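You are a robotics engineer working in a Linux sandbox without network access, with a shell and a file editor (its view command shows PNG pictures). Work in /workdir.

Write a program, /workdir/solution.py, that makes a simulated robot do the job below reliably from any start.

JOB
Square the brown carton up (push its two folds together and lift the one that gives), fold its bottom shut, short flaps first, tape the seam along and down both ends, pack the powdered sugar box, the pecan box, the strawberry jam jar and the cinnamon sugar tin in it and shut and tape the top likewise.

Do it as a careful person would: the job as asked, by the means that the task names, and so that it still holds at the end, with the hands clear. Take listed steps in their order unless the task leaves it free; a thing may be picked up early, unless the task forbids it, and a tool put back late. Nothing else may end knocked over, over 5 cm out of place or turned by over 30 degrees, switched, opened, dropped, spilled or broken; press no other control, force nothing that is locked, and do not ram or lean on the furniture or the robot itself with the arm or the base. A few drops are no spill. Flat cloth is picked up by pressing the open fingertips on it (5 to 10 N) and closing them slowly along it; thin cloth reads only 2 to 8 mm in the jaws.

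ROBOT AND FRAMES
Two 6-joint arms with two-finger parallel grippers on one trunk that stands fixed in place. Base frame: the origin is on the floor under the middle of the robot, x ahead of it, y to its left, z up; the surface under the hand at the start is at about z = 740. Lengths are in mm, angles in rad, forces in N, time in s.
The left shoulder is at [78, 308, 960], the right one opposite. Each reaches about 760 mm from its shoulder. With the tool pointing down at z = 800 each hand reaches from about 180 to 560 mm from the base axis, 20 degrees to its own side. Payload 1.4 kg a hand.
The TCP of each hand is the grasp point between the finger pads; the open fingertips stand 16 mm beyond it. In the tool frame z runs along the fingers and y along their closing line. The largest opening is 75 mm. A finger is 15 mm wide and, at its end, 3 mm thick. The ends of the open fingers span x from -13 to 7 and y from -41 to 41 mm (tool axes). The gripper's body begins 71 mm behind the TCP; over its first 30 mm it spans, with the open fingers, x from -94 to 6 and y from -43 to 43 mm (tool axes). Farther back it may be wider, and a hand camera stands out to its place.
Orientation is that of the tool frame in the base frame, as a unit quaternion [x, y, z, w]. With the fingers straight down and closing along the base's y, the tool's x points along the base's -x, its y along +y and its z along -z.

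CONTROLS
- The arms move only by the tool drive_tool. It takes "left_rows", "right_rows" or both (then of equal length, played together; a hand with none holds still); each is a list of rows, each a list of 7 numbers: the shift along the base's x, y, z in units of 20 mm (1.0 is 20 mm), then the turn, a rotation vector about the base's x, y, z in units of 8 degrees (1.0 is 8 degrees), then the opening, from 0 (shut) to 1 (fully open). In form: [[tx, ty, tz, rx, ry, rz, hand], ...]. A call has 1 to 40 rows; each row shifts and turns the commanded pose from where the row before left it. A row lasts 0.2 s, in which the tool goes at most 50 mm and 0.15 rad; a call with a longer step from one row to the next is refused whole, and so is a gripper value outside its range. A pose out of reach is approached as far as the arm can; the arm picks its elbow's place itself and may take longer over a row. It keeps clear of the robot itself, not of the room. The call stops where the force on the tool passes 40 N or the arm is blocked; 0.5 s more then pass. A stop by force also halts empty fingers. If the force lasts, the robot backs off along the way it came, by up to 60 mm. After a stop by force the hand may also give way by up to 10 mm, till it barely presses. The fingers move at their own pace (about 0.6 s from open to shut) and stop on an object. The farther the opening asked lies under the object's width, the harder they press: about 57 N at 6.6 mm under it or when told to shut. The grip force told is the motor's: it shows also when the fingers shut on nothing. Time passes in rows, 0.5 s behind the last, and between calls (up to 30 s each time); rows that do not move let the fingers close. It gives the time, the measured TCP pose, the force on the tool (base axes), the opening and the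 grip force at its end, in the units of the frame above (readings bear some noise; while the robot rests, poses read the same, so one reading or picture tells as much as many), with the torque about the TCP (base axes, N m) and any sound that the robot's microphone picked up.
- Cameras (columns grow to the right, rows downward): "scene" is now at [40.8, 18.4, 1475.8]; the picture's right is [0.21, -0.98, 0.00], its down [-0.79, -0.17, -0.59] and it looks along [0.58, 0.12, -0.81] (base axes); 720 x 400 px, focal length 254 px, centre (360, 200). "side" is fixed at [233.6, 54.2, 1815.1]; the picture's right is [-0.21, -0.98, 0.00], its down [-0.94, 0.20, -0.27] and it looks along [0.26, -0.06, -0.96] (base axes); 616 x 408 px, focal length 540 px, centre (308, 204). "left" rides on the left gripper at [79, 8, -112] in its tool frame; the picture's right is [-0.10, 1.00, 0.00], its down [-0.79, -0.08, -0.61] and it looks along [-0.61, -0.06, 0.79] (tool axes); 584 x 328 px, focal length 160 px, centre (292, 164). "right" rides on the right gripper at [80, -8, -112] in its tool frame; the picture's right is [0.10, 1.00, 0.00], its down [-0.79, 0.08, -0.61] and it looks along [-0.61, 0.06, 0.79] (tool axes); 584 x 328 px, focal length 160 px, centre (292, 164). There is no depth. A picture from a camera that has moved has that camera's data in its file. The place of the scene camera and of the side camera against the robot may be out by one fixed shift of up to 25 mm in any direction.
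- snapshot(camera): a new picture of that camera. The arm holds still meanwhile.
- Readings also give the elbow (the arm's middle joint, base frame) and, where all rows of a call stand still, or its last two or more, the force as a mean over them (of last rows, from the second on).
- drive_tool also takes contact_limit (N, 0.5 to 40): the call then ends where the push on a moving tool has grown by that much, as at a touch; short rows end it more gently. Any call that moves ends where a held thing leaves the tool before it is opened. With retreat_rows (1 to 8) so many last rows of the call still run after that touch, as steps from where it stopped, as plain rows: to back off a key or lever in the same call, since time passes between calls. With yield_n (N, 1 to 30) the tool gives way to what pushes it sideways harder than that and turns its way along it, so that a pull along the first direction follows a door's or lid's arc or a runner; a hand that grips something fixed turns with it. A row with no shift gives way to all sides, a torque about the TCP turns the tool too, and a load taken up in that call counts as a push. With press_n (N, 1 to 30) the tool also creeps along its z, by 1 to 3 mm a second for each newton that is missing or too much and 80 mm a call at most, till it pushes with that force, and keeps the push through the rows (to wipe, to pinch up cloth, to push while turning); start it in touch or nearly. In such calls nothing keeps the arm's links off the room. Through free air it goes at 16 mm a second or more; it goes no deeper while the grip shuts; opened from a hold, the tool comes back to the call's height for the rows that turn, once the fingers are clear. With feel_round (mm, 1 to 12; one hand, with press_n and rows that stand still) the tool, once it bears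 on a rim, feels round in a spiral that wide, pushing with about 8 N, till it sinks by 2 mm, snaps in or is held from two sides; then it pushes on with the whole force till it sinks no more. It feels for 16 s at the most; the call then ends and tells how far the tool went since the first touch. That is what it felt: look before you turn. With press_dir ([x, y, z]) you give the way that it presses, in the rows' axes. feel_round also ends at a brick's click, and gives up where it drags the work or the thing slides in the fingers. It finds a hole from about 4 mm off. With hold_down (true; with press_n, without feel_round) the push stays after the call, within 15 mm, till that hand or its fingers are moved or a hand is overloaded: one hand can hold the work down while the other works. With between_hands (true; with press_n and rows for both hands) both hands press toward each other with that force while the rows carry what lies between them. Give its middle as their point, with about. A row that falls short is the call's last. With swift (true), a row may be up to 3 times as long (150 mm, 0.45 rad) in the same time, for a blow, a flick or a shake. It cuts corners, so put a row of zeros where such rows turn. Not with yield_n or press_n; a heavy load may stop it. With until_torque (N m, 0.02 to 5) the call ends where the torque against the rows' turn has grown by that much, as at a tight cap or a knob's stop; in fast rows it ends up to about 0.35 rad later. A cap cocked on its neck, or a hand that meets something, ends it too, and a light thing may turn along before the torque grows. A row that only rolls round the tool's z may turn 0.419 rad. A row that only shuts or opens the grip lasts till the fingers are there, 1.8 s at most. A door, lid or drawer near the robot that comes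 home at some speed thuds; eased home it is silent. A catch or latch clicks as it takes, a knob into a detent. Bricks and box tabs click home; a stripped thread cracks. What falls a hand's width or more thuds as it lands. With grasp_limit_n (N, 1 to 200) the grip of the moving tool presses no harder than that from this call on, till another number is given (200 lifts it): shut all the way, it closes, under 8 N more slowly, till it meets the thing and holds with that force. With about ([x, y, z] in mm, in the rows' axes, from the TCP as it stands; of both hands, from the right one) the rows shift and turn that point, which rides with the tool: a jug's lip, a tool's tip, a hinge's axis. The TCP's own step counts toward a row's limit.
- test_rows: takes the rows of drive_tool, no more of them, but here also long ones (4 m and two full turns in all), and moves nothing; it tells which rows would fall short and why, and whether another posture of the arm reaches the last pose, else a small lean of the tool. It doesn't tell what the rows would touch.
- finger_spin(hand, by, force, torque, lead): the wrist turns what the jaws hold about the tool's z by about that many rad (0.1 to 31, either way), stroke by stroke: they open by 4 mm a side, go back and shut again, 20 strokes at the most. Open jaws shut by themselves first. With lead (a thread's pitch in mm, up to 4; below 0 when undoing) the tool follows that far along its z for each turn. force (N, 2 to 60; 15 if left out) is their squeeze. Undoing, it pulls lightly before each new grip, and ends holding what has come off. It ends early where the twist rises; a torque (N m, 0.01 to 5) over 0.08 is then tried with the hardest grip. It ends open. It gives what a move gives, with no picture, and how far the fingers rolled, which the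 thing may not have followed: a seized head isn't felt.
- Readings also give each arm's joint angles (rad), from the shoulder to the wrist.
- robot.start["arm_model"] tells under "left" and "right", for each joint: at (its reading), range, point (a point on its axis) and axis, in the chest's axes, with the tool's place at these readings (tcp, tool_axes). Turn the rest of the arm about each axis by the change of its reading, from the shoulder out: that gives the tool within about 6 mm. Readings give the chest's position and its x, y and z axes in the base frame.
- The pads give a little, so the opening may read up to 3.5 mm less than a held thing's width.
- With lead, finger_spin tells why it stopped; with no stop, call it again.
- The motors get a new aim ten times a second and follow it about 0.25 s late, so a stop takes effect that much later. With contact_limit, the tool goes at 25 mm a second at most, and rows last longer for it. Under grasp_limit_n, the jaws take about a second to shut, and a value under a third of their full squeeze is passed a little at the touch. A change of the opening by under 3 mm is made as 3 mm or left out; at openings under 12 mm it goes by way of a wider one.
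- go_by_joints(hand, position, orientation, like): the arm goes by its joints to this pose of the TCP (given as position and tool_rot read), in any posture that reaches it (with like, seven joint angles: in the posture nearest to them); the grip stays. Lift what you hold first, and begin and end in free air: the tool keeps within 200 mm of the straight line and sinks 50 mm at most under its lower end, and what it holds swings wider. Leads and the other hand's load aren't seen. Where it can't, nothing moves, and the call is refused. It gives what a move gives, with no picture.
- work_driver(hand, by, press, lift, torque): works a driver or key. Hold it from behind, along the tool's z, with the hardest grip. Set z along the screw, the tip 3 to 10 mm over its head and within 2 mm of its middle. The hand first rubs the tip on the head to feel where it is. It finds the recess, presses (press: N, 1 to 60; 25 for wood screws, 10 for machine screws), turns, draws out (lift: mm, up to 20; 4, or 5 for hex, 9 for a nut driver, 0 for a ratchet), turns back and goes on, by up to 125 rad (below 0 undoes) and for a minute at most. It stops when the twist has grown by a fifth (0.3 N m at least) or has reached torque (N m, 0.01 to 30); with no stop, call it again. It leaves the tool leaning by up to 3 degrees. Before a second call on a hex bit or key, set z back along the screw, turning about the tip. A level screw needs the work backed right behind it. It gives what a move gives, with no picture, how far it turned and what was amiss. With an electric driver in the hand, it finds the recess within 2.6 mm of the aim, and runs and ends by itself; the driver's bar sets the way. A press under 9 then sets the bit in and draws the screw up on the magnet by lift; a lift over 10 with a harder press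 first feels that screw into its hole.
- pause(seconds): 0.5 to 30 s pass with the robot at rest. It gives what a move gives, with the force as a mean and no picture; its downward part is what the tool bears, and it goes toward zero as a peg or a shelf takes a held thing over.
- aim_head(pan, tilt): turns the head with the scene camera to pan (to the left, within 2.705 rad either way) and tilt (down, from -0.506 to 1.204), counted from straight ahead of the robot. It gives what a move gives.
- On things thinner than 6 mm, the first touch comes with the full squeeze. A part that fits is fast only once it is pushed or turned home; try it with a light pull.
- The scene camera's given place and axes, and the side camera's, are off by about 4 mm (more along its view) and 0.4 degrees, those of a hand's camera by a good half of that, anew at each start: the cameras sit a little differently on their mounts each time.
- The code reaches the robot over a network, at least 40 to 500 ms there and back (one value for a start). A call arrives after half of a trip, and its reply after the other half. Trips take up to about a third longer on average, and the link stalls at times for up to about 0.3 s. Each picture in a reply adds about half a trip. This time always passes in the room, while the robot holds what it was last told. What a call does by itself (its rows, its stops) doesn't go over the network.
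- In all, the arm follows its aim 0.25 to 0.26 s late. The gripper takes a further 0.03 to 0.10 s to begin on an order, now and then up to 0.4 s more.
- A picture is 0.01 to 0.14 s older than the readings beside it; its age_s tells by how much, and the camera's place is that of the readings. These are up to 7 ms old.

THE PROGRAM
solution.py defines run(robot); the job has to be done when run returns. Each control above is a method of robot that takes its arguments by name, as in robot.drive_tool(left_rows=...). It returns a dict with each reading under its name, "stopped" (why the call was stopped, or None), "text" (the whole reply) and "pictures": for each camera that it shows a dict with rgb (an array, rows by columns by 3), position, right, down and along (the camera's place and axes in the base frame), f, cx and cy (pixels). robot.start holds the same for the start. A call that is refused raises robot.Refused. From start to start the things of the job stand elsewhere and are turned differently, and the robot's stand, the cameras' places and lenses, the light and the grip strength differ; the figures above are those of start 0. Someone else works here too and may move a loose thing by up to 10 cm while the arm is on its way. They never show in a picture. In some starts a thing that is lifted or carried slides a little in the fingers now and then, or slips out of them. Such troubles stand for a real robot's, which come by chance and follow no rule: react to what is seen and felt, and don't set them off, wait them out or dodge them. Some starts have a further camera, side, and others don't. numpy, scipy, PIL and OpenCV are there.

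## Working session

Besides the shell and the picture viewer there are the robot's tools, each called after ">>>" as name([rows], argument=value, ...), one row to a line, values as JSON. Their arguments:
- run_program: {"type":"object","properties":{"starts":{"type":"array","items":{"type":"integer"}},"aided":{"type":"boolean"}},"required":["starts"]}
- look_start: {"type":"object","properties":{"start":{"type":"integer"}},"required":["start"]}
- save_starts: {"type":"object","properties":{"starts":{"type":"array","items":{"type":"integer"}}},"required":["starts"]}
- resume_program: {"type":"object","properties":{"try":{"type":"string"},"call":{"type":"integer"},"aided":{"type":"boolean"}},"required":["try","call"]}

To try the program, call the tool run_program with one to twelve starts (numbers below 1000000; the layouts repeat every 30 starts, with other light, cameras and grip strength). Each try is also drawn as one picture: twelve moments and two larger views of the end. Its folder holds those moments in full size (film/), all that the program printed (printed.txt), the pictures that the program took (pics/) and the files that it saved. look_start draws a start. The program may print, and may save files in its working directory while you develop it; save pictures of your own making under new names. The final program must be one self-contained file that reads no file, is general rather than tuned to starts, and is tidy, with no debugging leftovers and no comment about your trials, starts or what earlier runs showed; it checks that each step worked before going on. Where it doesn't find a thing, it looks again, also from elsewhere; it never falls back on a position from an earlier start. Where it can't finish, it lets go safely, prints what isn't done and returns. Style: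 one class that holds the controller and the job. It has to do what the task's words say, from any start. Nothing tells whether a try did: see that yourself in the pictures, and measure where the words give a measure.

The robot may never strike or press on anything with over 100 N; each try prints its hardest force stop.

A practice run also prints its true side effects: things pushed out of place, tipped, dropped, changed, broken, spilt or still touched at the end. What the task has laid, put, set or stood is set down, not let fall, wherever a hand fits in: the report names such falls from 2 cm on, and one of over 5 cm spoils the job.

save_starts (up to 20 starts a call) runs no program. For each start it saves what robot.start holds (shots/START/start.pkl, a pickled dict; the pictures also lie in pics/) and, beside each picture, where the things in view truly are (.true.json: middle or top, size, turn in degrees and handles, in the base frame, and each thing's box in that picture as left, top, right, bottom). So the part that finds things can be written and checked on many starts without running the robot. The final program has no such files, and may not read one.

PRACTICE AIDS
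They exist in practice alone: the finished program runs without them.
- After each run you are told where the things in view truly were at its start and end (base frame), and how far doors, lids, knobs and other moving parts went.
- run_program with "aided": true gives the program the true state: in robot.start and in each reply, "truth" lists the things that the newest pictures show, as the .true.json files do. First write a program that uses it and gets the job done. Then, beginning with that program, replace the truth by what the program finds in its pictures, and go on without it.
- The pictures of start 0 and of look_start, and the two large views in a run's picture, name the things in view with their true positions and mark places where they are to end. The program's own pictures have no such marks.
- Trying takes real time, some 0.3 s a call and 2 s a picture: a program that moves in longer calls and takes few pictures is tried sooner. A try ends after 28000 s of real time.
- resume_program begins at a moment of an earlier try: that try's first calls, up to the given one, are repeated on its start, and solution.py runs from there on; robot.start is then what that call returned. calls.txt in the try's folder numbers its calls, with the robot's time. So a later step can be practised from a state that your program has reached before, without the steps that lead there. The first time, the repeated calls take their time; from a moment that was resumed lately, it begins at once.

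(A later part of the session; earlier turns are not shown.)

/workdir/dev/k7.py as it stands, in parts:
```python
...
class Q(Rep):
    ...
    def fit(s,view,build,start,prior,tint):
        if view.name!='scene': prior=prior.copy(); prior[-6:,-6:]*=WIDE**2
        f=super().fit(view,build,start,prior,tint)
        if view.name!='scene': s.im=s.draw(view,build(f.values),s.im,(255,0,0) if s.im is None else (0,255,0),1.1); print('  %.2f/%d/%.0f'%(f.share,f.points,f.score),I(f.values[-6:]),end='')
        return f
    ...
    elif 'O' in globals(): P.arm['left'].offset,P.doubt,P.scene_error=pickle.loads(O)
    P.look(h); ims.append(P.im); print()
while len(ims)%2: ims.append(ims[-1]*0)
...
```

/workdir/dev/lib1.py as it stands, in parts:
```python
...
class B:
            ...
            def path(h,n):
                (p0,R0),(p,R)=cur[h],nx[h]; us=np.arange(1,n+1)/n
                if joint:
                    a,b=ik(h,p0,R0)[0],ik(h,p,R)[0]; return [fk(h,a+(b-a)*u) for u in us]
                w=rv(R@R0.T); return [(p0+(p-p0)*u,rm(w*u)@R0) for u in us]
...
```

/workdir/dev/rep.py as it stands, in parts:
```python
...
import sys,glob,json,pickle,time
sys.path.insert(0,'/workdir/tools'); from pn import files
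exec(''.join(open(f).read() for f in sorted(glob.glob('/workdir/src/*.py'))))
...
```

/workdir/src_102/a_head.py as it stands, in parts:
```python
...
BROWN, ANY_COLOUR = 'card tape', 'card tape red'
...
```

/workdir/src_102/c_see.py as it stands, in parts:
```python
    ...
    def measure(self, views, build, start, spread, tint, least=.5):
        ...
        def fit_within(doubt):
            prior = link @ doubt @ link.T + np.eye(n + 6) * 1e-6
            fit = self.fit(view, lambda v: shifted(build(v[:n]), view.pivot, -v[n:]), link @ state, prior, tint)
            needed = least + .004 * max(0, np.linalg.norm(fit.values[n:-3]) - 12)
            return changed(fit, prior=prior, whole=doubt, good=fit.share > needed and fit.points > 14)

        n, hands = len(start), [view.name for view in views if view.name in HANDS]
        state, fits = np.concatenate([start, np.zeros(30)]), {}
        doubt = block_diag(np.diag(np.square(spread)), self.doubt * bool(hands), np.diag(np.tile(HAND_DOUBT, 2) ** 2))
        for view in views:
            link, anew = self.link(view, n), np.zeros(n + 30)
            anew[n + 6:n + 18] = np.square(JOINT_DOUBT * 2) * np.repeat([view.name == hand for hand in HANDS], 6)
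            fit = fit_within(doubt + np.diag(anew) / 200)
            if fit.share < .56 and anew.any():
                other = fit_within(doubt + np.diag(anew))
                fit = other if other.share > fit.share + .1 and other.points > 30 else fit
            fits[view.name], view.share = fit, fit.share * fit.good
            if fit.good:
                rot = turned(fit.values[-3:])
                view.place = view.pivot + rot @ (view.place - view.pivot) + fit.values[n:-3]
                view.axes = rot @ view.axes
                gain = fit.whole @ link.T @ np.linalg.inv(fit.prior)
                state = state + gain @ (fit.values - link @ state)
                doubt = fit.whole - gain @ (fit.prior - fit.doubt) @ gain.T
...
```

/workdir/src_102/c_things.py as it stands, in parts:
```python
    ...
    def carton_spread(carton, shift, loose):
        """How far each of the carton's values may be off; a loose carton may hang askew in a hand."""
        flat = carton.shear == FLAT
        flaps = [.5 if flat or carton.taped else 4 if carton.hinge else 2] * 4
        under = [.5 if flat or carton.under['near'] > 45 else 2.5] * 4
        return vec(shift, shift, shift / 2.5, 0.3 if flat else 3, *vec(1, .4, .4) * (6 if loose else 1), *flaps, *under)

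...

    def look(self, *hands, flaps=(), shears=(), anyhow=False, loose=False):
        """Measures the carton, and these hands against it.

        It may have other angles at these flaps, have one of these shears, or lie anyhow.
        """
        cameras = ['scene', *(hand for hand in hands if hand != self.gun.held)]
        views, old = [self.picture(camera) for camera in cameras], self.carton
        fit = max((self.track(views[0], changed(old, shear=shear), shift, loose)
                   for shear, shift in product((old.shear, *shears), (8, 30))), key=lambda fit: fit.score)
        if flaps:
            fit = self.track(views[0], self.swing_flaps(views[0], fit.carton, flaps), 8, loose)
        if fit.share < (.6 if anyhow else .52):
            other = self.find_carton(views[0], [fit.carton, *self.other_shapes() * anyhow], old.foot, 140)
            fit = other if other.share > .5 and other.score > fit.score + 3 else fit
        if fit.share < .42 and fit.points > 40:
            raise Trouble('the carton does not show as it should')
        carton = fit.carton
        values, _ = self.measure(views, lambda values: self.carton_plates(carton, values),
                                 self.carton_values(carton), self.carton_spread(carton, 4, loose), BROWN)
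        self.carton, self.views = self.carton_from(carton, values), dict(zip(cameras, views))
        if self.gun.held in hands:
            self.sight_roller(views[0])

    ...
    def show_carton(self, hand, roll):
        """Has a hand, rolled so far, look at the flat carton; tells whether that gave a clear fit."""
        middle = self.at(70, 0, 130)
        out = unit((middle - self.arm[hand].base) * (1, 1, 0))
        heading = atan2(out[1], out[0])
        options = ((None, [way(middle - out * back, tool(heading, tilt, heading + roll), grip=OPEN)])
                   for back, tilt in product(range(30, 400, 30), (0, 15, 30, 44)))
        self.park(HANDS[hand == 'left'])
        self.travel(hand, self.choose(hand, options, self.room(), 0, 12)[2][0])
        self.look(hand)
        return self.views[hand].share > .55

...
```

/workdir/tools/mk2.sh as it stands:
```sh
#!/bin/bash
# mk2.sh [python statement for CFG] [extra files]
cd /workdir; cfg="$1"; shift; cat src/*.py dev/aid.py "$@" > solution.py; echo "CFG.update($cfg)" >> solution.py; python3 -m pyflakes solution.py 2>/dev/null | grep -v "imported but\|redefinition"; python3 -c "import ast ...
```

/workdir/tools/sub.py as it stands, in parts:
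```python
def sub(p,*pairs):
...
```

View /workdir/view/a.png

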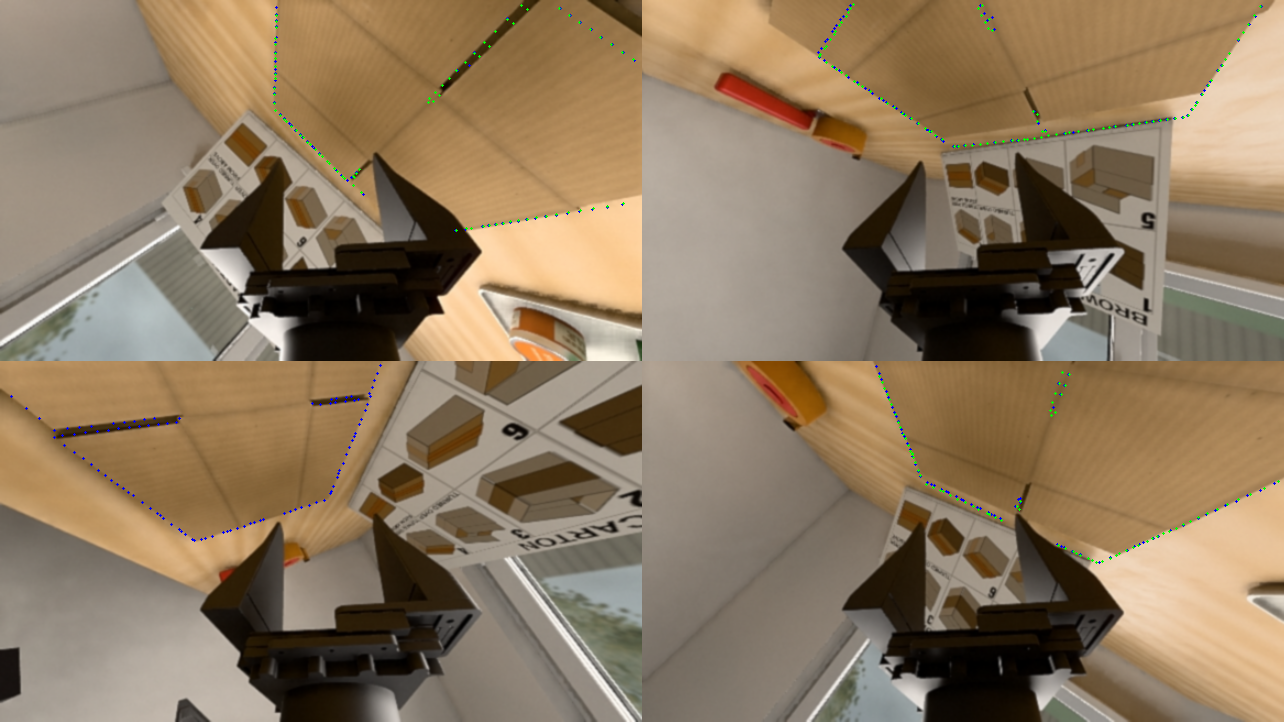

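```bash
cd /workdir; for f in runs/09[4-7]*/log.txt runs/100*/log.txt; do echo -n "$(echo $f | cut -c6-8,15-16 | tr -d /): "; sed -n '/== measure the hands/,/scene (/p' $f | grep -o "look s[0-9]* [lr][0-9]*" | awk '{printf "%s ", $3}'; echo -n "| "; done | fold -w 220
```

```text
09434: | 09441: | 09454: | 09462: | 09469: | 09477: | 09534: r64 r60 l62 | 09537: r70 r56 l71 | 09543: r62 r63 l67 | 09554: r68 r63 l62 | 09569: r57 r50 l58 | 09577: r62 r60 l63 | 09639: r55 r52 l48 | 09640: r58 r52 l62 
| 09642: r64 r54 l65 | 09648: r65 r67 l67 | 09664: r64 r63 l66 | 09684: r69 r66 l57 | 09731: r58 r63 l50 | 09735: r62 r61 l70 | 09736: r56 r63 l61 | 09749: r60 r63 l68 | 09750: r66 r62 l62 | 09752: r58 r57 l64 | 09760: r
64 r66 l64 | 09768: r62 r55 l59 | 09774: r58 r65 l62 | 09775: r67 r67 l63 | 10053: r65 r50 r64 l70 l63 | 10055: r61 r60 l63 l63 | 10057: r59 r58 l67 l66 | 10058: r62 r55 r59 l63 l68 | 10063: r64 r62 l38 l53 l38 l49 | 100
76: r65 r61 l67 l63 | 10081: r60 r58 l59 l69 | 10086: r65 r64 l68 l68 | 
```

```bash
cd /workdir; cat > /tmp/e.py <<'E'
import sys; sys.path.insert(0,'/workdir/tools')
from sub import sub
sub('src/c_see.py',("other = fit_within(doubt + np.diag(anew))\n                fit = other if other.share > fit.share + .1 and other.points > 30 else fit",
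"other = fit_within(doubt + np.diag(anew) * 1.5)\n                fit = other if other.score > fit.score + 6 and other.points > 30 else fit"))
sub('src/c_things.py',("anyhow=False, loose=False):\n        \"\"\"Measures the carton","anyhow=False, loose=False, least=.5):\n        \"\"\"Measures the carton"),
("self.carton_spread(carton, 4, loose), BROWN)","self.carton_spread(carton, 4, loose), BROWN, least)"),
("        self.look(hand)\n        return self.views[hand].share > .55","        self.look(hand, least=.555)\n        return self.views[hand].share > 0"))
E
python3 /tmp/e.py; sed -i 's/P.look(h); ims.append(P.im); print()/P.look(h,least=.555); ims.append(P.im); print(P.views[h].share); O=pickle.dumps((P.arm["left"].offset,P.doubt,P.scene_error))/' dev/k7.py; python3 dev/k7.py 0 1 100_63#16l 100_63#19l 100_63#22l 100_63#25l 100_63#68l 100_63#104l
```

```text
100_63#16l  0.38/95/-7 (-3,-2,-6,2,-1,-3)  0.36/95/-9 (-1,3,-3,0,0,-2)0.0
100_63#19l  0.53/95/6 (-12,-4,-7,3,-1,-5)  0.55/92/8 (-14,-6,-6,4,-1,-5)0.0
100_63#22l  0.65/103/12 (13,-5,-11,4,-3,-4)0.6508716097935155
100_63#25l  0.62/71/10 (2,-5,2,1,-1,-1)0.6244324596303671
100_63#68l  0.69/71/13 (2,-5,7,0,1,0)0.6897836076352046
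100_63#104l  0.53/95/2 (7,6,-2,0,0,2)  0.64/98/17 (8,-2,-10,3,0,0)0.644764295273472
```

```bash
cd /workdir; rm -rf src_102; cp -r src src_103; tools/mk2.sh "bad=5"
```

```text
(no output)
```

>>> run_program(starts=[63,76,53,55,86,57,58,59,92,50], aided=true)

```text
start 63: the program ran to its end; ended at 1974 s after 987 calls; force stops 0; side effects: none; picture: runs/103_start63/film.png
truly, at the start (base frame, mm): powdered sugar box middle [468.0, 283.0, 762.0], turned -99.0 degrees; brown carton inside top [471.0, -92.0, 813.0], turned -83.0 degrees; pecan box middle [453.0, 188.0, 760.0], turned -99.0 degrees; strawberry jam jar middle [565.0, 268.0, 766.0], turned -99.0 degrees; cinnamon sugar tin middle [550.0, 173.0, 764.0], turned -99.0 degrees; brown carton left bottom flap middle [430.0, -67.0, 748.0], turned to 0.0 degrees (shut 90.0, open 0.0); brown carton front bottom flap middle [429.0, -97.0, 742.0], turned to 0.0 degrees (shut 90.0, open 0.0); brown carton back bottom flap middle [446.0, -236.0, 751.0], turned to 0.0 degrees (shut 90.0, open 0.0); brown carton left wall middle [516.0, -57.0, 748.0], turned to 2.0 degrees (shut 90.0, open 0.0); brown carton back wall middle [537.0, -225.0, 751.0], turned to 178.0 degrees (shut 90.0, open 0.0); brown carton left top flap middle [603.0, -46.0, 748.0], turned to 0.0 degrees (shut 90.0, open 0.0); brown carton front top flap middle [611.0, -75.0, 742.0], turned to 0.0 degrees (shut 90.0, open 0.0); brown carton back top flap middle [628.0, -214.0, 751.0], turned to 0.0 degrees (shut 90.0, open 0.0); yellow napkin middle [536.0, 549.0, 764.0], its own corners [[503.0, 579.0, 741.0], [524.0, 431.0, 745.0], [565.0, 575.0, 799.0], [544.0, 673.0, 729.0]], 22% lying open; toppings tray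 middle [508.0, 228.0, 746.0], turned -99.0 degrees
truly, at the end (base frame, mm): brown carton middle [483.0, -187.0, 797.0], turned -57.0 degrees; powdered sugar box middle [411.0, -282.0, 765.0], turned -148.0 degrees; brown carton inside top [423.0, -227.0, 748.0], turned -57.0 degrees; pecan box middle [361.0, -206.0, 763.0], turned -144.0 degrees; strawberry jam jar middle [458.0, -251.0, 769.0], turned -97.0 degrees; cinnamon sugar tin middle [414.0, -180.0, 767.0], turned 84.0 degrees; brown carton back top flap middle [390.0, -242.0, 853.0], turned to 89.7 degrees (shut 90.0, open 0.0); brown carton right top flap middle [459.0, -279.0, 849.0], turned to 89.7 degrees (shut 90.0, open 0.0); brown carton back wall middle [360.0, -262.0, 797.0], turned to 87.9 degrees (shut 90.0, open 0.0); brown carton right wall middle [478.0, -310.0, 797.0], turned to 92.1 degrees (shut 90.0, open 0.0); brown carton front top flap middle [453.0, -207.0, 853.0], turned to 90.0 degrees (shut 90.0, open 0.0); brown carton left top flap middle [384.0, -170.0, 849.0], turned to 89.7 degrees (shut 90.0, open 0.0); brown carton back bottom flap middle [390.0, -242.0, 742.0], turned to 90.0 degrees (shut 90.0, open 0.0); yellow napkin middle [536.0, 549.0, 764.0], its own corners [[503.0, 579.0, 741.0], [524.0, 431.0, 745.0], [565.0, 575.0, 799.0], [544.0, 673.0, 729.0]], 22% lying open; brown carton left wall middle [366.0, -140.0, 797.0], turned to 92.1 degrees (shut 90.0, open 0.0); brown carton front bottom flap middle [453.0, -207.0, 742.0], turned to 90.0 degrees (shut 90.0, open 0.0)
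truly, parts that move: brown carton left bottom flap turns from 90 (shut) to 0 (open) degrees: 0 at the start, 0 to 157.5 on the way, 89.7 at the end; brown carton front bottom flap turns from 90 (shut) to 0 (open) degrees: 0 at the start, 0 to 90.4 on the way, 90 at the end; brown carton back bottom flap turns from 90 (shut) to 0 (open) degrees: 0 at the start, -4.3 to 90.4 on the way, 90 at the end; brown carton left wall turns from 90 (shut) to 0 (open) degrees: 2 at the start, 2 to 135 on the way, 92.1 at the end; brown carton back wall turns from 90 (shut) to 0 (open) degrees: 178 at the start, 45 to 178 on the way, 87.9 at the end; brown carton left top flap turns from 90 (shut) to 0 (open) degrees: 0 at the start, -0.9 to 148.3 on the way, 89.7 at the end; brown carton front top flap turns from 90 (shut) to 0 (open) degrees: 0 at the start, -1.8 to 90.4 on the way, 90 at the end; brown carton back top flap turns from 90 (shut) to 0 (open) degrees: 0 at the start, -1.2 to 90.4 on the way, 89.7 at the end
Trouble with "tape the bottom": stopped in row 6 (right hand): the held thing left the tool; the commanded pose is now the measured one
The carton is packed, and taped at both ends.
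fith@0 meha@6 lata@28 sqca@47 stca@92 fosh@126 fosh@142 folo@158 tabo@252 tabo@300! fica@373 fita@374 lata@376 tabo@396 tabo@451 tuca@455 path@477 path@499 path@525 path@552 path@578 path@604 path@634 path@681 fosh@705 fosh@722 folo@736 tato@813 tato@854 tato@960 puta@964 end@987 real 1328s cpu 145 | c 422,-225,57 yaw -57 th 88

start 76: the program ran to its end; ended at 1692 s after 905 calls; force stops 0; side effects: none; picture: runs/103_start76/film.png
truly, at the start (base frame, mm): brown carton middle [428.0, -101.0, 742.0], turned -83.0 degrees; powdered sugar box middle [394.0, 249.0, 762.0], turned -34.0 degrees; brown carton inside top [379.0, -106.0, 813.0], turned -83.0 degrees; pecan box middle [473.0, 196.0, 760.0], turned -34.0 degrees; strawberry jam jar middle [448.0, 331.0, 766.0], turned -34.0 degrees; cinnamon sugar tin middle [528.0, 277.0, 764.0], turned -34.0 degrees; brown carton left bottom flap middle [338.0, -81.0, 748.0], turned to 0.0 degrees (shut 90.0, open 0.0); brown carton front bottom flap middle [337.0, -111.0, 742.0], turned to 0.0 degrees (shut 90.0, open 0.0); brown carton left wall middle [425.0, -71.0, 748.0], turned to 2.0 degrees (shut 90.0, open 0.0); toppings tray middle [460.0, 262.0, 746.0], turned -34.0 degrees; brown carton back bottom flap middle [353.0, -250.0, 751.0], turned to 0.0 degrees (shut 90.0, open 0.0); brown carton back wall middle [444.0, -240.0, 751.0], turned to 178.0 degrees (shut 90.0, open 0.0); brown carton left top flap middle [511.0, -61.0, 748.0], turned to 0.0 degrees (shut 90.0, open 0.0); brown carton front top flap middle [519.0, -90.0, 742.0], turned to 0.0 degrees (shut 90.0, open 0.0); brown carton back top flap middle [535.0, -229.0, 751.0], turned to 0.0 degrees (shut 90.0,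 open 0.0); carton leaflet middle [739.0, -65.0, 873.0], turned -92.0 degrees
truly, at the end (base frame, mm): brown carton middle [491.0, -189.0, 798.0], turned -57.0 degrees; powdered sugar box middle [424.0, -294.0, 765.0], turned 31.0 degrees; brown carton inside top [431.0, -228.0, 748.0], turned -57.0 degrees; pecan box middle [377.0, -213.0, 763.0], turned 34.0 degrees; strawberry jam jar middle [473.0, -254.0, 769.0], turned -29.0 degrees; cinnamon sugar tin middle [422.0, -179.0, 767.0], turned -132.0 degrees; brown carton back top flap middle [398.0, -243.0, 853.0], turned to 89.5 degrees (shut 90.0, open 0.0); brown carton right top flap middle [467.0, -280.0, 849.0], turned to 89.7 degrees (shut 90.0, open 0.0); red tape gun middle [432.0, -474.0, 769.0], turned 15.0 degrees; brown carton back wall middle [368.0, -263.0, 797.0], turned to 87.8 degrees (shut 90.0, open 0.0); brown carton right wall middle [485.0, -311.0, 798.0], turned to 92.2 degrees (shut 90.0, open 0.0); brown carton front top flap middle [461.0, -208.0, 853.0], turned to 89.9 degrees (shut 90.0, open 0.0); brown carton left top flap middle [392.0, -171.0, 849.0], turned to 89.7 degrees (shut 90.0, open 0.0); brown carton back bottom flap middle [398.0, -243.0, 742.0], turned to 89.9 degrees (shut 90.0, open 0.0); toppings tray middle [460.0, 262.0, 746.0], turned -34.0 degrees; yellow napkin middle [436.0, 649.0, 764.0], its own corners [[403.0, 679.0, 741.0], [424.0, 531.0, 745.0], [465.0, 675.0, 799.0], [444.0, 773.0, 729.0]], 22% lying open
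truly, parts that move: brown carton left bottom flap turns from 90 (shut) to 0 (open) degrees: 0 at the start, -0.1 to 155.9 on the way, 89.7 at the end; brown carton front bottom flap turns from 90 (shut) to 0 (open) degrees: 0 at the start, -1.5 to 90.4 on the way, 89.9 at the end; brown carton left wall turns from 90 (shut) to 0 (open) degrees: 2 at the start, 2 to 135 on the way, 92.2 at the end; brown carton back bottom flap turns from 90 (shut) to 0 (open) degrees: 0 at the start, -3.6 to 90.4 on the way, 89.9 at the end; brown carton back wall turns from 90 (shut) to 0 (open) degrees: 178 at the start, 45 to 178 on the way, 87.8 at the end; brown carton left top flap turns from 90 (shut) to 0 (open) degrees: 0 at the start, 0 to 147.8 on the way, 89.7 at the end; brown carton front top flap turns from 90 (shut) to 0 (open) degrees: 0 at the start, -0.9 to 90.4 on the way, 89.9 at the end; brown carton back top flap turns from 90 (shut) to 0 (open) degrees: 0 at the start, -2.3 to 90.4 on the way, 89.5 at the end
The carton is packed, and taped at both ends.
fith@0 meha@6 lata@22 sqca@39 stca@78 fosh@99 fosh@113 folo@128 tabo@199 tabo@241 tabo@334 tuca@338 path@360 path@400 path@428 path@452 path@480 path@502 path@534 path@561 fosh@589 fosh@604 folo@619 tato@692 tato@732 tato@878 puta@882 end@905 real 1108s cpu 101 | c 430,-226,57 yaw -57 th 88

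start 53: the program ran to its end; ended at 1881 s after 978 calls; force stops 0; side effects: none; picture: runs/103_start53/film.png
truly, at the start (base frame, mm): powdered sugar box middle [483.0, -59.0, 762.0], turned 90.0 degrees; brown carton inside top [460.0, -227.0, 813.0], turned -109.0 degrees; pecan box middle [483.0, 37.0, 760.0], turned 90.0 degrees; strawberry jam jar middle [385.0, -59.0, 766.0], turned 90.0 degrees; cinnamon sugar tin middle [385.0, 37.0, 764.0], turned 90.0 degrees; brown carton back bottom flap middle [376.0, -347.0, 751.0], turned to 0.0 degrees (shut 90.0, open 0.0); yellow napkin middle [486.0, 499.0, 764.0], its own corners [[453.0, 529.0, 741.0], [474.0, 381.0, 745.0], [515.0, 525.0, 799.0], [494.0, 623.0, 729.0]], 22% lying open; brown carton back wall middle [463.0, -376.0, 751.0], turned to 178.0 degrees (shut 90.0, open 0.0); brown carton front bottom flap middle [421.0, -214.0, 742.0], turned to 0.0 degrees (shut 90.0, open 0.0); brown carton left bottom flap middle [434.0, -187.0, 748.0], turned to 0.0 degrees (shut 90.0, open 0.0); brown carton left wall middle [517.0, -215.0, 748.0], turned to 2.0 degrees (shut 90.0, open 0.0); brown carton back top flap middle [549.0, -405.0, 751.0], turned to 0.0 degrees (shut 90.0, open 0.0); brown carton front top flap middle [594.0, -272.0, 742.0], turned to 0.0 degrees (shut 90.0, open 0.0); brown carton left top flap middle [600.0, -243.0, 748.0], turned to 0.0 degrees (shut 90.0, open 0.0); toppings tray middle [435.0, -11.0, 746.0], turned 90.0 degrees; red tape gun middle [502.0, -590.0, 769.0], turned 5.0 degrees
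truly, at the end (base frame, mm): brown carton middle [490.0, -230.0, 797.0], turned -66.0 degrees; powdered sugar box middle [412.0, -314.0, 765.0], turned -153.0 degrees; brown carton inside top [424.0, -259.0, 748.0], turned -66.0 degrees; pecan box middle [366.0, -233.0, 763.0], turned -152.0 degrees; strawberry jam jar middle [459.0, -291.0, 769.0], turned 87.0 degrees; cinnamon sugar tin middle [425.0, -221.0, 767.0], turned -106.0 degrees; brown carton right top flap middle [451.0, -322.0, 849.0], turned to 89.7 degrees (shut 90.0, open 0.0); brown carton back top flap middle [393.0, -278.0, 853.0], turned to 89.9 degrees (shut 90.0, open 0.0); brown carton back wall middle [360.0, -292.0, 797.0], turned to 91.8 degrees (shut 90.0, open 0.0); brown carton right wall middle [467.0, -354.0, 797.0], turned to 88.2 degrees (shut 90.0, open 0.0); brown carton front top flap middle [457.0, -244.0, 853.0], turned to 90.1 degrees (shut 90.0, open 0.0); yellow napkin middle [486.0, 499.0, 764.0], its own corners [[453.0, 529.0, 741.0], [474.0, 381.0, 745.0], [515.0, 525.0, 799.0], [494.0, 623.0, 729.0]], 22% lying open; brown carton left top flap middle [399.0, -200.0, 849.0], turned to 89.7 degrees (shut 90.0, open 0.0); brown carton back bottom flap middle [393.0, -278.0, 742.0], turned to 90.0 degrees (shut 90.0, open 0.0); red tape gun middle [499.0, -598.0, 769.0], turned 6.0 degrees; brown carton left wall middle [383.0, -168.0, 797.0], turned to 88.2 degrees (shut 90.0, open 0.0)
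truly, parts that move: brown carton back bottom flap turns from 90 (shut) to 0 (open) degrees: 0 at the start, -3.9 to 90.4 on the way, 90 at the end; brown carton back wall turns from 90 (shut) to 0 (open) degrees: 178 at the start, 45 to 178 on the way, 91.8 at the end; brown carton front bottom flap turns from 90 (shut) to 0 (open) degrees: 0 at the start, -1.5 to 90.4 on the way, 90 at the end; brown carton left bottom flap turns from 90 (shut) to 0 (open) degrees: 0 at the start, -0.2 to 158.2 on the way, 89.7 at the end; brown carton left wall turns from 90 (shut) to 0 (open) degrees: 2 at the start, 2 to 135 on the way, 88.2 at the end; brown carton back top flap turns from 90 (shut) to 0 (open) degrees: 0 at the start, -5.9 to 90.4 on the way, 89.9 at the end; brown carton front top flap turns from 90 (shut) to 0 (open) degrees: 0 at the start, -2.2 to 90.4 on the way, 90.1 at the end; brown carton left top flap turns from 90 (shut) to 0 (open) degrees: 0 at the start, -2.2 to 150.7 on the way, 89.7 at the end
Trouble with "fold the long bottom flaps": stopped in row 6 (right hand): the held thing left the tool; the commanded pose is now the measured one
Trouble with "pack the things": the right hand has lost what it held
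The carton is packed, and taped at both ends.
fith@0 meha@6 lata@25 sqca@44 stca@84 fosh@110 fosh@125 folo@140! fica@220 fita@221 folo@223 tabo@283 tabo@325 tabo@421 tuca@425 path@448 path@474 path@502 path@530 path@559! fica@623 path@624 path@667 fosh@699 fosh@714 fosh@729 folo@746 tato@817 tato@861 tato@951 puta@955 end@978 real 1269s cpu 121 | c 425,-261,57 yaw -66 th 92

start 55: the program ran to its end; ended at 1735 s after 833 calls; force stops 0; side effects: none; picture: runs/103_start55/film.png
truly, at the start (base frame, mm): brown carton middle [411.0, -289.0, 742.0], turned -85.0 degrees; powdered sugar box middle [385.0, 18.0, 762.0], turned 11.0 degrees; brown carton inside top [362.0, -293.0, 813.0], turned -85.0 degrees; pecan box middle [480.0, 37.0, 760.0], turned 11.0 degrees; strawberry jam jar middle [367.0, 114.0, 766.0], turned 11.0 degrees; cinnamon sugar tin middle [461.0, 133.0, 764.0], turned 11.0 degrees; brown carton left bottom flap middle [321.0, -267.0, 748.0], turned to 0.0 degrees (shut 90.0, open 0.0); brown carton front bottom flap middle [320.0, -297.0, 742.0], turned to 0.0 degrees (shut 90.0, open 0.0); brown carton left wall middle [408.0, -259.0, 748.0], turned to 2.0 degrees (shut 90.0, open 0.0); yellow napkin middle [436.0, 499.0, 764.0], its own corners [[403.0, 529.0, 741.0], [424.0, 381.0, 745.0], [465.0, 525.0, 799.0], [444.0, 623.0, 729.0]], 22% lying open; brown carton back bottom flap middle [333.0, -437.0, 751.0], turned to 0.0 degrees (shut 90.0, open 0.0); brown carton left top flap middle [495.0, -250.0, 748.0], turned to 0.0 degrees (shut 90.0, open 0.0); brown carton back wall middle [424.0, -428.0, 751.0], turned to 178.0 degrees (shut 90.0, open 0.0); brown carton front top flap middle [502.0, -280.0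, 742.0], turned to 0.0 degrees (shut 90.0, open 0.0); brown carton back top flap middle [515.0, -419.0, 751.0], turned to 0.0 degrees (shut 90.0, open 0.0); red tape gun middle [420.0, -601.0, 769.0], turned 19.0 degrees
truly, at the end (base frame, mm): brown carton middle [493.0, -186.0, 797.0], turned -58.0 degrees; powdered sugar box middle [424.0, -284.0, 765.0], turned -150.0 degrees; brown carton inside top [432.0, -224.0, 748.0], turned -58.0 degrees; pecan box middle [369.0, -197.0, 763.0], turned 36.0 degrees; strawberry jam jar middle [467.0, -245.0, 769.0], turned -20.0 degrees; cinnamon sugar tin middle [422.0, -170.0, 767.0], turned -171.0 degrees; brown carton back top flap middle [399.0, -239.0, 853.0], turned to 89.8 degrees (shut 90.0, open 0.0); brown carton right top flap middle [467.0, -277.0, 849.0], turned to 89.7 degrees (shut 90.0, open 0.0); yellow napkin middle [436.0, 499.0, 764.0], its own corners [[403.0, 529.0, 741.0], [424.0, 381.0, 745.0], [465.0, 525.0, 799.0], [444.0, 623.0, 729.0]], 22% lying open; brown carton back wall middle [369.0, -258.0, 797.0], turned to 87.9 degrees (shut 90.0, open 0.0); brown carton right wall middle [485.0, -308.0, 797.0], turned to 92.1 degrees (shut 90.0, open 0.0); red tape gun middle [424.0, -603.0, 769.0], turned 19.0 degrees; brown carton front top flap middle [463.0, -205.0, 853.0], turned to 90.0 degrees (shut 90.0, open 0.0); brown carton left top flap middle [394.0, -167.0, 849.0], turned to 89.7 degrees (shut 90.0, open 0.0); brown carton back bottom flap middle [399.0, -239.0, 742.0], turned to 90.0 degrees (shut 90.0, open 0.0); brown carton left wall middle [376.0, -136.0, 797.0], turned to 92.1 degrees (shut 90.0, open 0.0)
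truly, parts that move: brown carton left bottom flap turns from 90 (shut) to 0 (open) degrees: 0 at the start, -0.2 to 156.5 on the way, 89.7 at the end; brown carton front bottom flap turns from 90 (shut) to 0 (open) degrees: 0 at the start, -1.5 to 90.4 on the way, 90 at the end; brown carton left wall turns from 90 (shut) to 0 (open) degrees: 2 at the start, 2 to 135 on the way, 92.1 at the end; brown carton back bottom flap turns from 90 (shut) to 0 (open) degrees: 0 at the start, -2.1 to 90.4 on the way, 90 at the end; brown carton left top flap turns from 90 (shut) to 0 (open) degrees: 0 at the start, 0 to 147.3 on the way, 89.7 at the end; brown carton back wall turns from 90 (shut) to 0 (open) degrees: 178 at the start, 45 to 178 on the way, 87.9 at the end; brown carton front top flap turns from 90 (shut) to 0 (open) degrees: 0 at the start, -1.5 to 90.4 on the way, 90 at the end; brown carton back top flap turns from 90 (shut) to 0 (open) degrees: 0 at the start, -4.1 to 90.4 on the way, 89.8 at the end
The carton is packed, and taped at both ends.
fith@0 meha@6 lata@22 sqca@42 stca@86 fosh@117 fosh@132 folo@146 tabo@238 tabo@282 tabo@371 tuca@375 path@398 path@445 path@475 path@505 path@526 fosh@550 fosh@566 folo@580 tato@656 tato@700 tato@805 puta@809 end@833 real 1126s cpu 103 | c 431,-222,57 yaw -58 th 88

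start 86: the program ran to its end; ended at 1910 s after 931 calls; force stops 0; side effects: none; picture: runs/103_start86/film.png
truly, at the start (base frame, mm): powdered sugar box middle [588.0, 75.0, 762.0], turned 117.0 degrees; brown carton inside top [478.0, -221.0, 813.0], turned -122.0 degrees; pecan box middle [545.0, 161.0, 760.0], turned 117.0 degrees; strawberry jam jar middle [500.0, 31.0, 766.0], turned 117.0 degrees; cinnamon sugar tin middle [457.0, 117.0, 764.0], turned 117.0 degrees; brown carton back bottom flap middle [368.0, -318.0, 751.0], turned to 0.0 degrees (shut 90.0, open 0.0); brown carton front bottom flap middle [443.0, -199.0, 742.0], turned to 0.0 degrees (shut 90.0, open 0.0); brown carton right bottom flap middle [356.0, -345.0, 744.0], turned to -0.0 degrees (shut 90.0, open 0.0); brown carton left bottom flap middle [462.0, -176.0, 748.0], turned to 0.0 degrees (shut 90.0, open 0.0); yellow napkin middle [536.0, 449.0, 764.0], its own corners [[503.0, 479.0, 741.0], [524.0, 331.0, 745.0], [565.0, 475.0, 799.0], [544.0, 573.0, 729.0]], 22% lying open; brown carton back wall middle [446.0, -366.0, 751.0], turned to 178.0 degrees (shut 90.0, open 0.0); brown carton left wall middle [536.0, -222.0, 748.0], turned to 2.0 degrees (shut 90.0, open 0.0); brown carton back top flap middle [523.0, -415.0, 751.0], turned to 0.0 degrees (shut 90.0, open 0.0); brown carton left top flap middle [610.0, -269.0, 748.0], turned to 0.0 degrees (shut 90.0, open 0.0); brown carton front top flap middle [598.0, -297.0, 742.0], turned to 0.0 degrees (shut 90.0, open 0.0)
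truly, at the end (base frame, mm): brown carton middle [498.0, -190.0, 797.0], turned -57.0 degrees; powdered sugar box middle [428.0, -286.0, 765.0], turned 31.0 degrees; brown carton inside top [437.0, -228.0, 748.0], turned -57.0 degrees; pecan box middle [380.0, -207.0, 763.0], turned -146.0 degrees; strawberry jam jar middle [475.0, -253.0, 769.0], turned 118.0 degrees; cinnamon sugar tin middle [429.0, -178.0, 767.0], turned 18.0 degrees; brown carton back top flap middle [404.0, -243.0, 853.0], turned to 90.0 degrees (shut 90.0, open 0.0); brown carton right top flap middle [473.0, -281.0, 849.0], turned to 89.7 degrees (shut 90.0, open 0.0); brown carton back wall middle [374.0, -263.0, 797.0], turned to 88.0 degrees (shut 90.0, open 0.0); brown carton right wall middle [491.0, -312.0, 797.0], turned to 92.0 degrees (shut 90.0, open 0.0); brown carton front top flap middle [468.0, -209.0, 853.0], turned to 90.0 degrees (shut 90.0, open 0.0); brown carton left top flap middle [399.0, -171.0, 849.0], turned to 89.7 degrees (shut 90.0, open 0.0); yellow napkin middle [536.0, 449.0, 764.0], its own corners [[503.0, 479.0, 741.0], [524.0, 331.0, 745.0], [565.0, 475.0, 799.0], [544.0, 573.0, 729.0]], 22% lying open; brown carton back bottom flap middle [404.0, -243.0, 742.0], turned to 90.0 degrees (shut 90.0, open 0.0); red tape gun middle [533.0, -563.0, 769.0], turned 7.0 degrees; brown carton left wall middle [381.0, -140.0, 797.0], turned to 92.0 degrees (shut 90.0, open 0.0)
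truly, parts that move: brown carton back bottom flap turns from 90 (shut) to 0 (open) degrees: 0 at the start, -4.9 to 90.4 on the way, 90 at the end; brown carton front bottom flap turns from 90 (shut) to 0 (open) degrees: 0 at the start, -1.5 to 90.4 on the way, 89.9 at the end; brown carton right bottom flap turns from 90 (shut) to 0 (open) degrees: -0 at the start, -1.5 to 155 on the way, 89.7 at the end; brown carton left bottom flap turns from 90 (shut) to 0 (open) degrees: 0 at the start, 0 to 155.2 on the way, 89.7 at the end; brown carton back wall turns from 90 (shut) to 0 (open) degrees: 178 at the start, 45 to 178 on the way, 88 at the end; brown carton left wall turns from 90 (shut) to 0 (open) degrees: 2 at the start, 2 to 135 on the way, 92 at the end; brown carton back top flap turns from 90 (shut) to 0 (open) degrees: 0 at the start, -3.9 to 90.4 on the way, 90 at the end; brown carton left top flap turns from 90 (shut) to 0 (open) degrees: 0 at the start, -0.6 to 149.6 on the way, 89.7 at the end
The carton is packed, and taped at both ends.
fith@0 meha@6 lata@22 sqca@42 stca@111 fosh@132 fosh@149 folo@165 tabo@258 tabo@298 tabo@389 tuca@393 tuca@415 path@440 path@461 path@489 path@512 path@542 path@586 path@614 path@640 fosh@668 fosh@685 folo@700 tato@772 tato@814 tato@906 puta@910 end@931 real 1225s cpu 116 | c 436,-226,57 yaw -57 th 88

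start 57: the program ran to its end; ended at 603 s after 241 calls; force stops 0; side effects: none; picture: runs/103_start57/film.png
truly, at the start (base frame, mm): brown carton middle [523.0, -211.0, 742.0], turned -115.0 degrees; powdered sugar box middle [476.0, 185.0, 762.0], turned -114.0 degrees; brown carton inside top [478.0, -189.0, 813.0], turned -115.0 degrees; pecan box middle [437.0, 98.0, 760.0], turned -114.0 degrees; strawberry jam jar middle [565.0, 146.0, 766.0], turned -114.0 degrees; cinnamon sugar tin middle [526.0, 58.0, 764.0], turned -114.0 degrees; yellow napkin middle [536.0, 549.0, 764.0], its own corners [[503.0, 579.0, 741.0], [524.0, 431.0, 745.0], [565.0, 575.0, 799.0], [544.0, 673.0, 729.0]], 22% lying open; brown carton front bottom flap middle [440.0, -172.0, 742.0], turned to 0.0 degrees (shut 90.0, open 0.0); brown carton left bottom flap middle [457.0, -146.0, 748.0], turned to 0.0 degrees (shut 90.0, open 0.0); brown carton back bottom flap middle [380.0, -298.0, 751.0], turned to 0.0 degrees (shut 90.0, open 0.0); brown carton left wall middle [536.0, -183.0, 748.0], turned to 2.0 degrees (shut 90.0, open 0.0); brown carton back wall middle [463.0, -337.0, 751.0], turned to 178.0 degrees (shut 90.0, open 0.0); brown carton left top flap middle [615.0, -221.0, 748.0], turned to 0.0 degrees (shut 90.0, open 0.0); brown carton front top flap middle [605.0, -250.0, 742.0], turned to 0.0 degrees (shut 90.0, open 0.0); brown carton back top flap middle [546.0, -376.0, 751.0], turned to 0.0 degrees (shut 90.0, open 0.0); toppings tray middle [500.0, 122.0, 746.0], turned -114.0 degrees
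truly, at the end (base frame, mm): brown carton middle [365.0, -252.0, 866.0], turned -54.0 degrees; powdered sugar box middle [476.0, 185.0, 762.0], turned -114.0 degrees; brown carton inside top [423.0, -210.0, 916.0], turned -54.0 degrees; pecan box middle [437.0, 98.0, 760.0], turned -114.0 degrees; strawberry jam jar middle [565.0, 146.0, 766.0], turned -114.0 degrees; cinnamon sugar tin middle [526.0, 58.0, 764.0], turned -114.0 degrees; brown carton front bottom flap middle [394.0, -231.0, 922.0], turned to 90.3 degrees (shut 90.0, open 0.0); brown carton right bottom flap middle [459.0, -261.0, 918.0], turned to 90.0 degrees (shut 90.0, open 0.0); brown carton right wall middle [482.0, -289.0, 866.0], turned to 92.4 degrees (shut 90.0, open 0.0); brown carton front top flap middle [365.0, -252.0, 775.0], turned to -0.6 degrees (shut 90.0, open 0.0); brown carton back bottom flap middle [449.0, -183.0, 922.0], turned to 90.3 degrees (shut 90.0, open 0.0); brown carton left bottom flap middle [384.0, -153.0, 918.0], turned to 90.0 degrees (shut 90.0, open 0.0); brown carton right top flap middle [482.0, -289.0, 779.0], turned to -0.0 degrees (shut 90.0, open 0.0); yellow napkin middle [536.0, 549.0, 764.0], its own corners [[503.0, 579.0, 741.0], [524.0, 431.0, 745.0], [565.0, 575.0, 799.0], [544.0, 673.0, 729.0]], 22% lying open; brown carton left wall middle [362.0, -125.0, 866.0], turned to 92.4 degrees (shut 90.0, open 0.0); brown carton back wall middle [478.0, -162.0, 866.0], turned to 87.6 degrees (shut 90.0, open 0.0)
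truly, parts that move: brown carton front bottom flap turns from 90 (shut) to 0 (open) degrees: 0 at the start, -1.5 to 90.4 on the way, 90.3 at the end; brown carton left bottom flap turns from 90 (shut) to 0 (open) degrees: 0 at the start, 0 to 156.8 on the way, 90 at the end; brown carton back bottom flap turns from 90 (shut) to 0 (open) degrees: 0 at the start, -3.8 to 90.4 on the way, 90.3 at the end; brown carton left wall turns from 90 (shut) to 0 (open) degrees: 2 at the start, 2 to 135 on the way, 92.4 at the end; brown carton back wall turns from 90 (shut) to 0 (open) degrees: 178 at the start, 45 to 178 on the way, 87.6 at the end; brown carton left top flap turns from 90 (shut) to 0 (open) degrees: 0 at the start, 0 to 0 on the way, 0 at the end; brown carton front top flap turns from 90 (shut) to 0 (open) degrees: 0 at the start, -0.7 to 1.4 on the way, -0.6 at the end; brown carton back top flap turns from 90 (shut) to 0 (open) degrees: 0 at the start, -0.1 to 2.5 on the way, 1.3 at the end
Trouble with "tape the bottom": stopped in row 1 (right hand): the held thing left the tool; the commanded pose is now the measured one
Trouble with "lay the tape gun ready": the right hand cannot reach where it has to go
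Trouble with "lay the tape gun ready": the right hand cannot reach where it has to go
Trouble with "lay the tape gun ready": the right hand cannot reach where it has to go
Trouble with "lay the tape gun ready": the right hand cannot reach where it has to go
Trouble with "lay the tape gun ready": the right hand cannot reach where it has to go
fith@0 meha@6 lata@22 sqca@44 stca@94 fosh@118 fosh@134 folo@147 tabo@219! fica@226 fita@227 lata@229! fica@229 fita@230 lata@232! fica@232 fita@233 lata@235! fica@235 fita@236 lata@238! fica@238 fita@239 lata@241! end@241 real 413s cpu 69 | c 422,-207,126 yaw -54 th 92

start 58: the program ran to its end; ended at 2159 s after 994 calls; force stops 0; side effects: none; picture: runs/103_start58/film.png
truly, at the start (base frame, mm): brown carton middle [405.0, -300.0, 742.0], turned -83.0 degrees; powdered sugar box middle [491.0, -10.0, 762.0], turned 100.0 degrees; brown carton inside top [356.0, -307.0, 813.0], turned -83.0 degrees; pecan box middle [475.0, 85.0, 760.0], turned 100.0 degrees; strawberry jam jar middle [395.0, -27.0, 766.0], turned 100.0 degrees; cinnamon sugar tin middle [378.0, 68.0, 764.0], turned 100.0 degrees; yellow napkin middle [436.0, 499.0, 764.0], its own corners [[403.0, 529.0, 741.0], [424.0, 381.0, 745.0], [465.0, 525.0, 799.0], [444.0, 623.0, 729.0]], 22% lying open; brown carton left bottom flap middle [315.0, -282.0, 748.0], turned to 0.0 degrees (shut 90.0, open 0.0); brown carton front bottom flap middle [315.0, -312.0, 742.0], turned to 0.0 degrees (shut 90.0, open 0.0); brown carton back bottom flap middle [333.0, -451.0, 751.0], turned to 0.0 degrees (shut 90.0, open 0.0); brown carton left wall middle [401.0, -270.0, 748.0], turned to 2.0 degrees (shut 90.0, open 0.0); brown carton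 back wall middle [423.0, -439.0, 751.0], turned to 178.0 degrees (shut 90.0, open 0.0); brown carton left top flap middle [488.0, -259.0, 748.0], turned to 0.0 degrees (shut 90.0, open 0.0); brown carton front top flap middle [496.0, -288.0, 742.0], turned to 0.0 degrees (shut 90.0, open 0.0); brown carton back top flap middle [514.0, -427.0, 751.0], turned to 0.0 degrees (shut 90.0, open 0.0); toppings tray middle [436.0, 29.0, 746.0], turned 100.0 degrees
truly, at the end (base frame, mm): brown carton middle [503.0, -182.0, 797.0], turned -64.0 degrees; powdered sugar box middle [434.0, -283.0, 765.0], turned 29.0 degrees; brown carton inside top [439.0, -213.0, 748.0], turned -64.0 degrees; pecan box middle [387.0, -192.0, 763.0], turned -151.0 degrees; strawberry jam jar middle [474.0, -251.0, 769.0], turned 93.0 degrees; cinnamon sugar tin middle [436.0, -166.0, 767.0], turned -95.0 degrees; brown carton right top flap middle [468.0, -277.0, 849.0], turned to 89.7 degrees (shut 90.0, open 0.0); brown carton back top flap middle [409.0, -235.0, 853.0], turned to 89.7 degrees (shut 90.0, open 0.0); brown carton back wall middle [377.0, -251.0, 797.0], turned to 92.8 degrees (shut 90.0, open 0.0); brown carton right wall middle [484.0, -308.0, 797.0], turned to 87.2 degrees (shut 90.0, open 0.0); yellow napkin middle [436.0, 499.0, 764.0], its own corners [[403.0, 529.0, 741.0], [424.0, 381.0, 745.0], [465.0, 525.0, 799.0], [444.0, 623.0, 729.0]], 22% lying open; brown carton front top flap middle [471.0, -198.0, 853.0], turned to 90.0 degrees (shut 90.0, open 0.0); brown carton left top flap middle [413.0, -156.0, 849.0], turned to 89.7 degrees (shut 90.0, open 0.0); brown carton back bottom flap middle [409.0, -235.0, 742.0], turned to 90.0 degrees (shut 90.0, open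 0.0); red tape gun middle [474.0, -616.0, 769.0], turned 7.0 degrees; brown carton left wall middle [395.0, -125.0, 797.0], turned to 87.2 degrees (shut 90.0, open 0.0)
truly, parts that move: brown carton left bottom flap turns from 90 (shut) to 0 (open) degrees: 0 at the start, -0.1 to 157.1 on the way, 89.7 at the end; brown carton front bottom flap turns from 90 (shut) to 0 (open) degrees: 0 at the start, -1.7 to 90.4 on the way, 90 at the end; brown carton back bottom flap turns from 90 (shut) to 0 (open) degrees: 0 at the start, -4.1 to 90.4 on the way, 90 at the end; brown carton left wall turns from 90 (shut) to 0 (open) degrees: 2 at the start, 2 to 135 on the way, 87.2 at the end; brown carton back wall turns from 90 (shut) to 0 (open) degrees: 178 at the start, 45 to 178 on the way, 92.8 at the end; brown carton left top flap turns from 90 (shut) to 0 (open) degrees: 0 at the start, -1.4 to 149.6 on the way, 89.7 at the end; brown carton front top flap turns from 90 (shut) to 0 (open) degrees: 0 at the start, -0.7 to 90.4 on the way, 90 at the end; brown carton back top flap turns from 90 (shut) to 0 (open) degrees: 0 at the start, -3.5 to 90.4 on the way, 89.7 at the end
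Trouble with "fold the long bottom flaps": the right fingers are not on both long flaps
Trouble with "fold the long top flaps": the right fingers are not on both long flaps
The carton is packed, and taped at both ends.
fith@0 meha@6 lata@25 sqca@47 stca@107 fosh@139 fosh@156 folo@170! fica@216 folo@217 tabo@262 tabo@306 tabo@428 tuca@456 path@477 path@499 path@528 path@551 path@577 path@611 fosh@662 fosh@679 folo@696! fica@740 folo@741 tato@792 tato@846 tato@965 puta@969 end@994 real 1417s cpu 151 | c 440,-216,57 yaw -64 th 93

start 59: the program ran to its end; ended at 1722 s after 914 calls; force stops 0; side effects: none; picture: runs/103_start59/film.png
truly, at the start (base frame, mm): brown carton middle [499.0, -149.0, 742.0], turned -74.0 degrees; powdered sugar box middle [430.0, 262.0, 762.0], turned -47.0 degrees; brown carton inside top [451.0, -163.0, 813.0], turned -74.0 degrees; pecan box middle [496.0, 192.0, 760.0], turned -47.0 degrees; strawberry jam jar middle [501.0, 329.0, 766.0], turned -47.0 degrees; cinnamon sugar tin middle [567.0, 260.0, 764.0], turned -47.0 degrees; brown carton left bottom flap middle [407.0, -145.0, 748.0], turned to 0.0 degrees (shut 90.0, open 0.0); brown carton front bottom flap middle [411.0, -175.0, 742.0], turned to 0.0 degrees (shut 90.0, open 0.0); brown carton left wall middle [491.0, -120.0, 748.0], turned to 2.0 degrees (shut 90.0, open 0.0); toppings tray middle [498.0, 260.0, 746.0], turned -47.0 degrees; brown carton back bottom flap middle [451.0, -309.0, 751.0], turned to 0.0 degrees (shut 90.0, open 0.0); yellow napkin middle [536.0, 649.0, 764.0], its own corners [[503.0, 679.0, 741.0], [524.0, 531.0, 745.0], [565.0, 675.0, 799.0], [544.0, 773.0, 729.0]], 22% lying open; brown carton left top flap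 middle [575.0, -96.0, 748.0], turned to 0.0 degrees (shut 90.0, open 0.0); brown carton back wall middle [538.0, -284.0, 751.0], turned to 178.0 degrees (shut 90.0, open 0.0); brown carton front top flap middle [587.0, -124.0, 742.0], turned to 0.0 degrees (shut 90.0, open 0.0)
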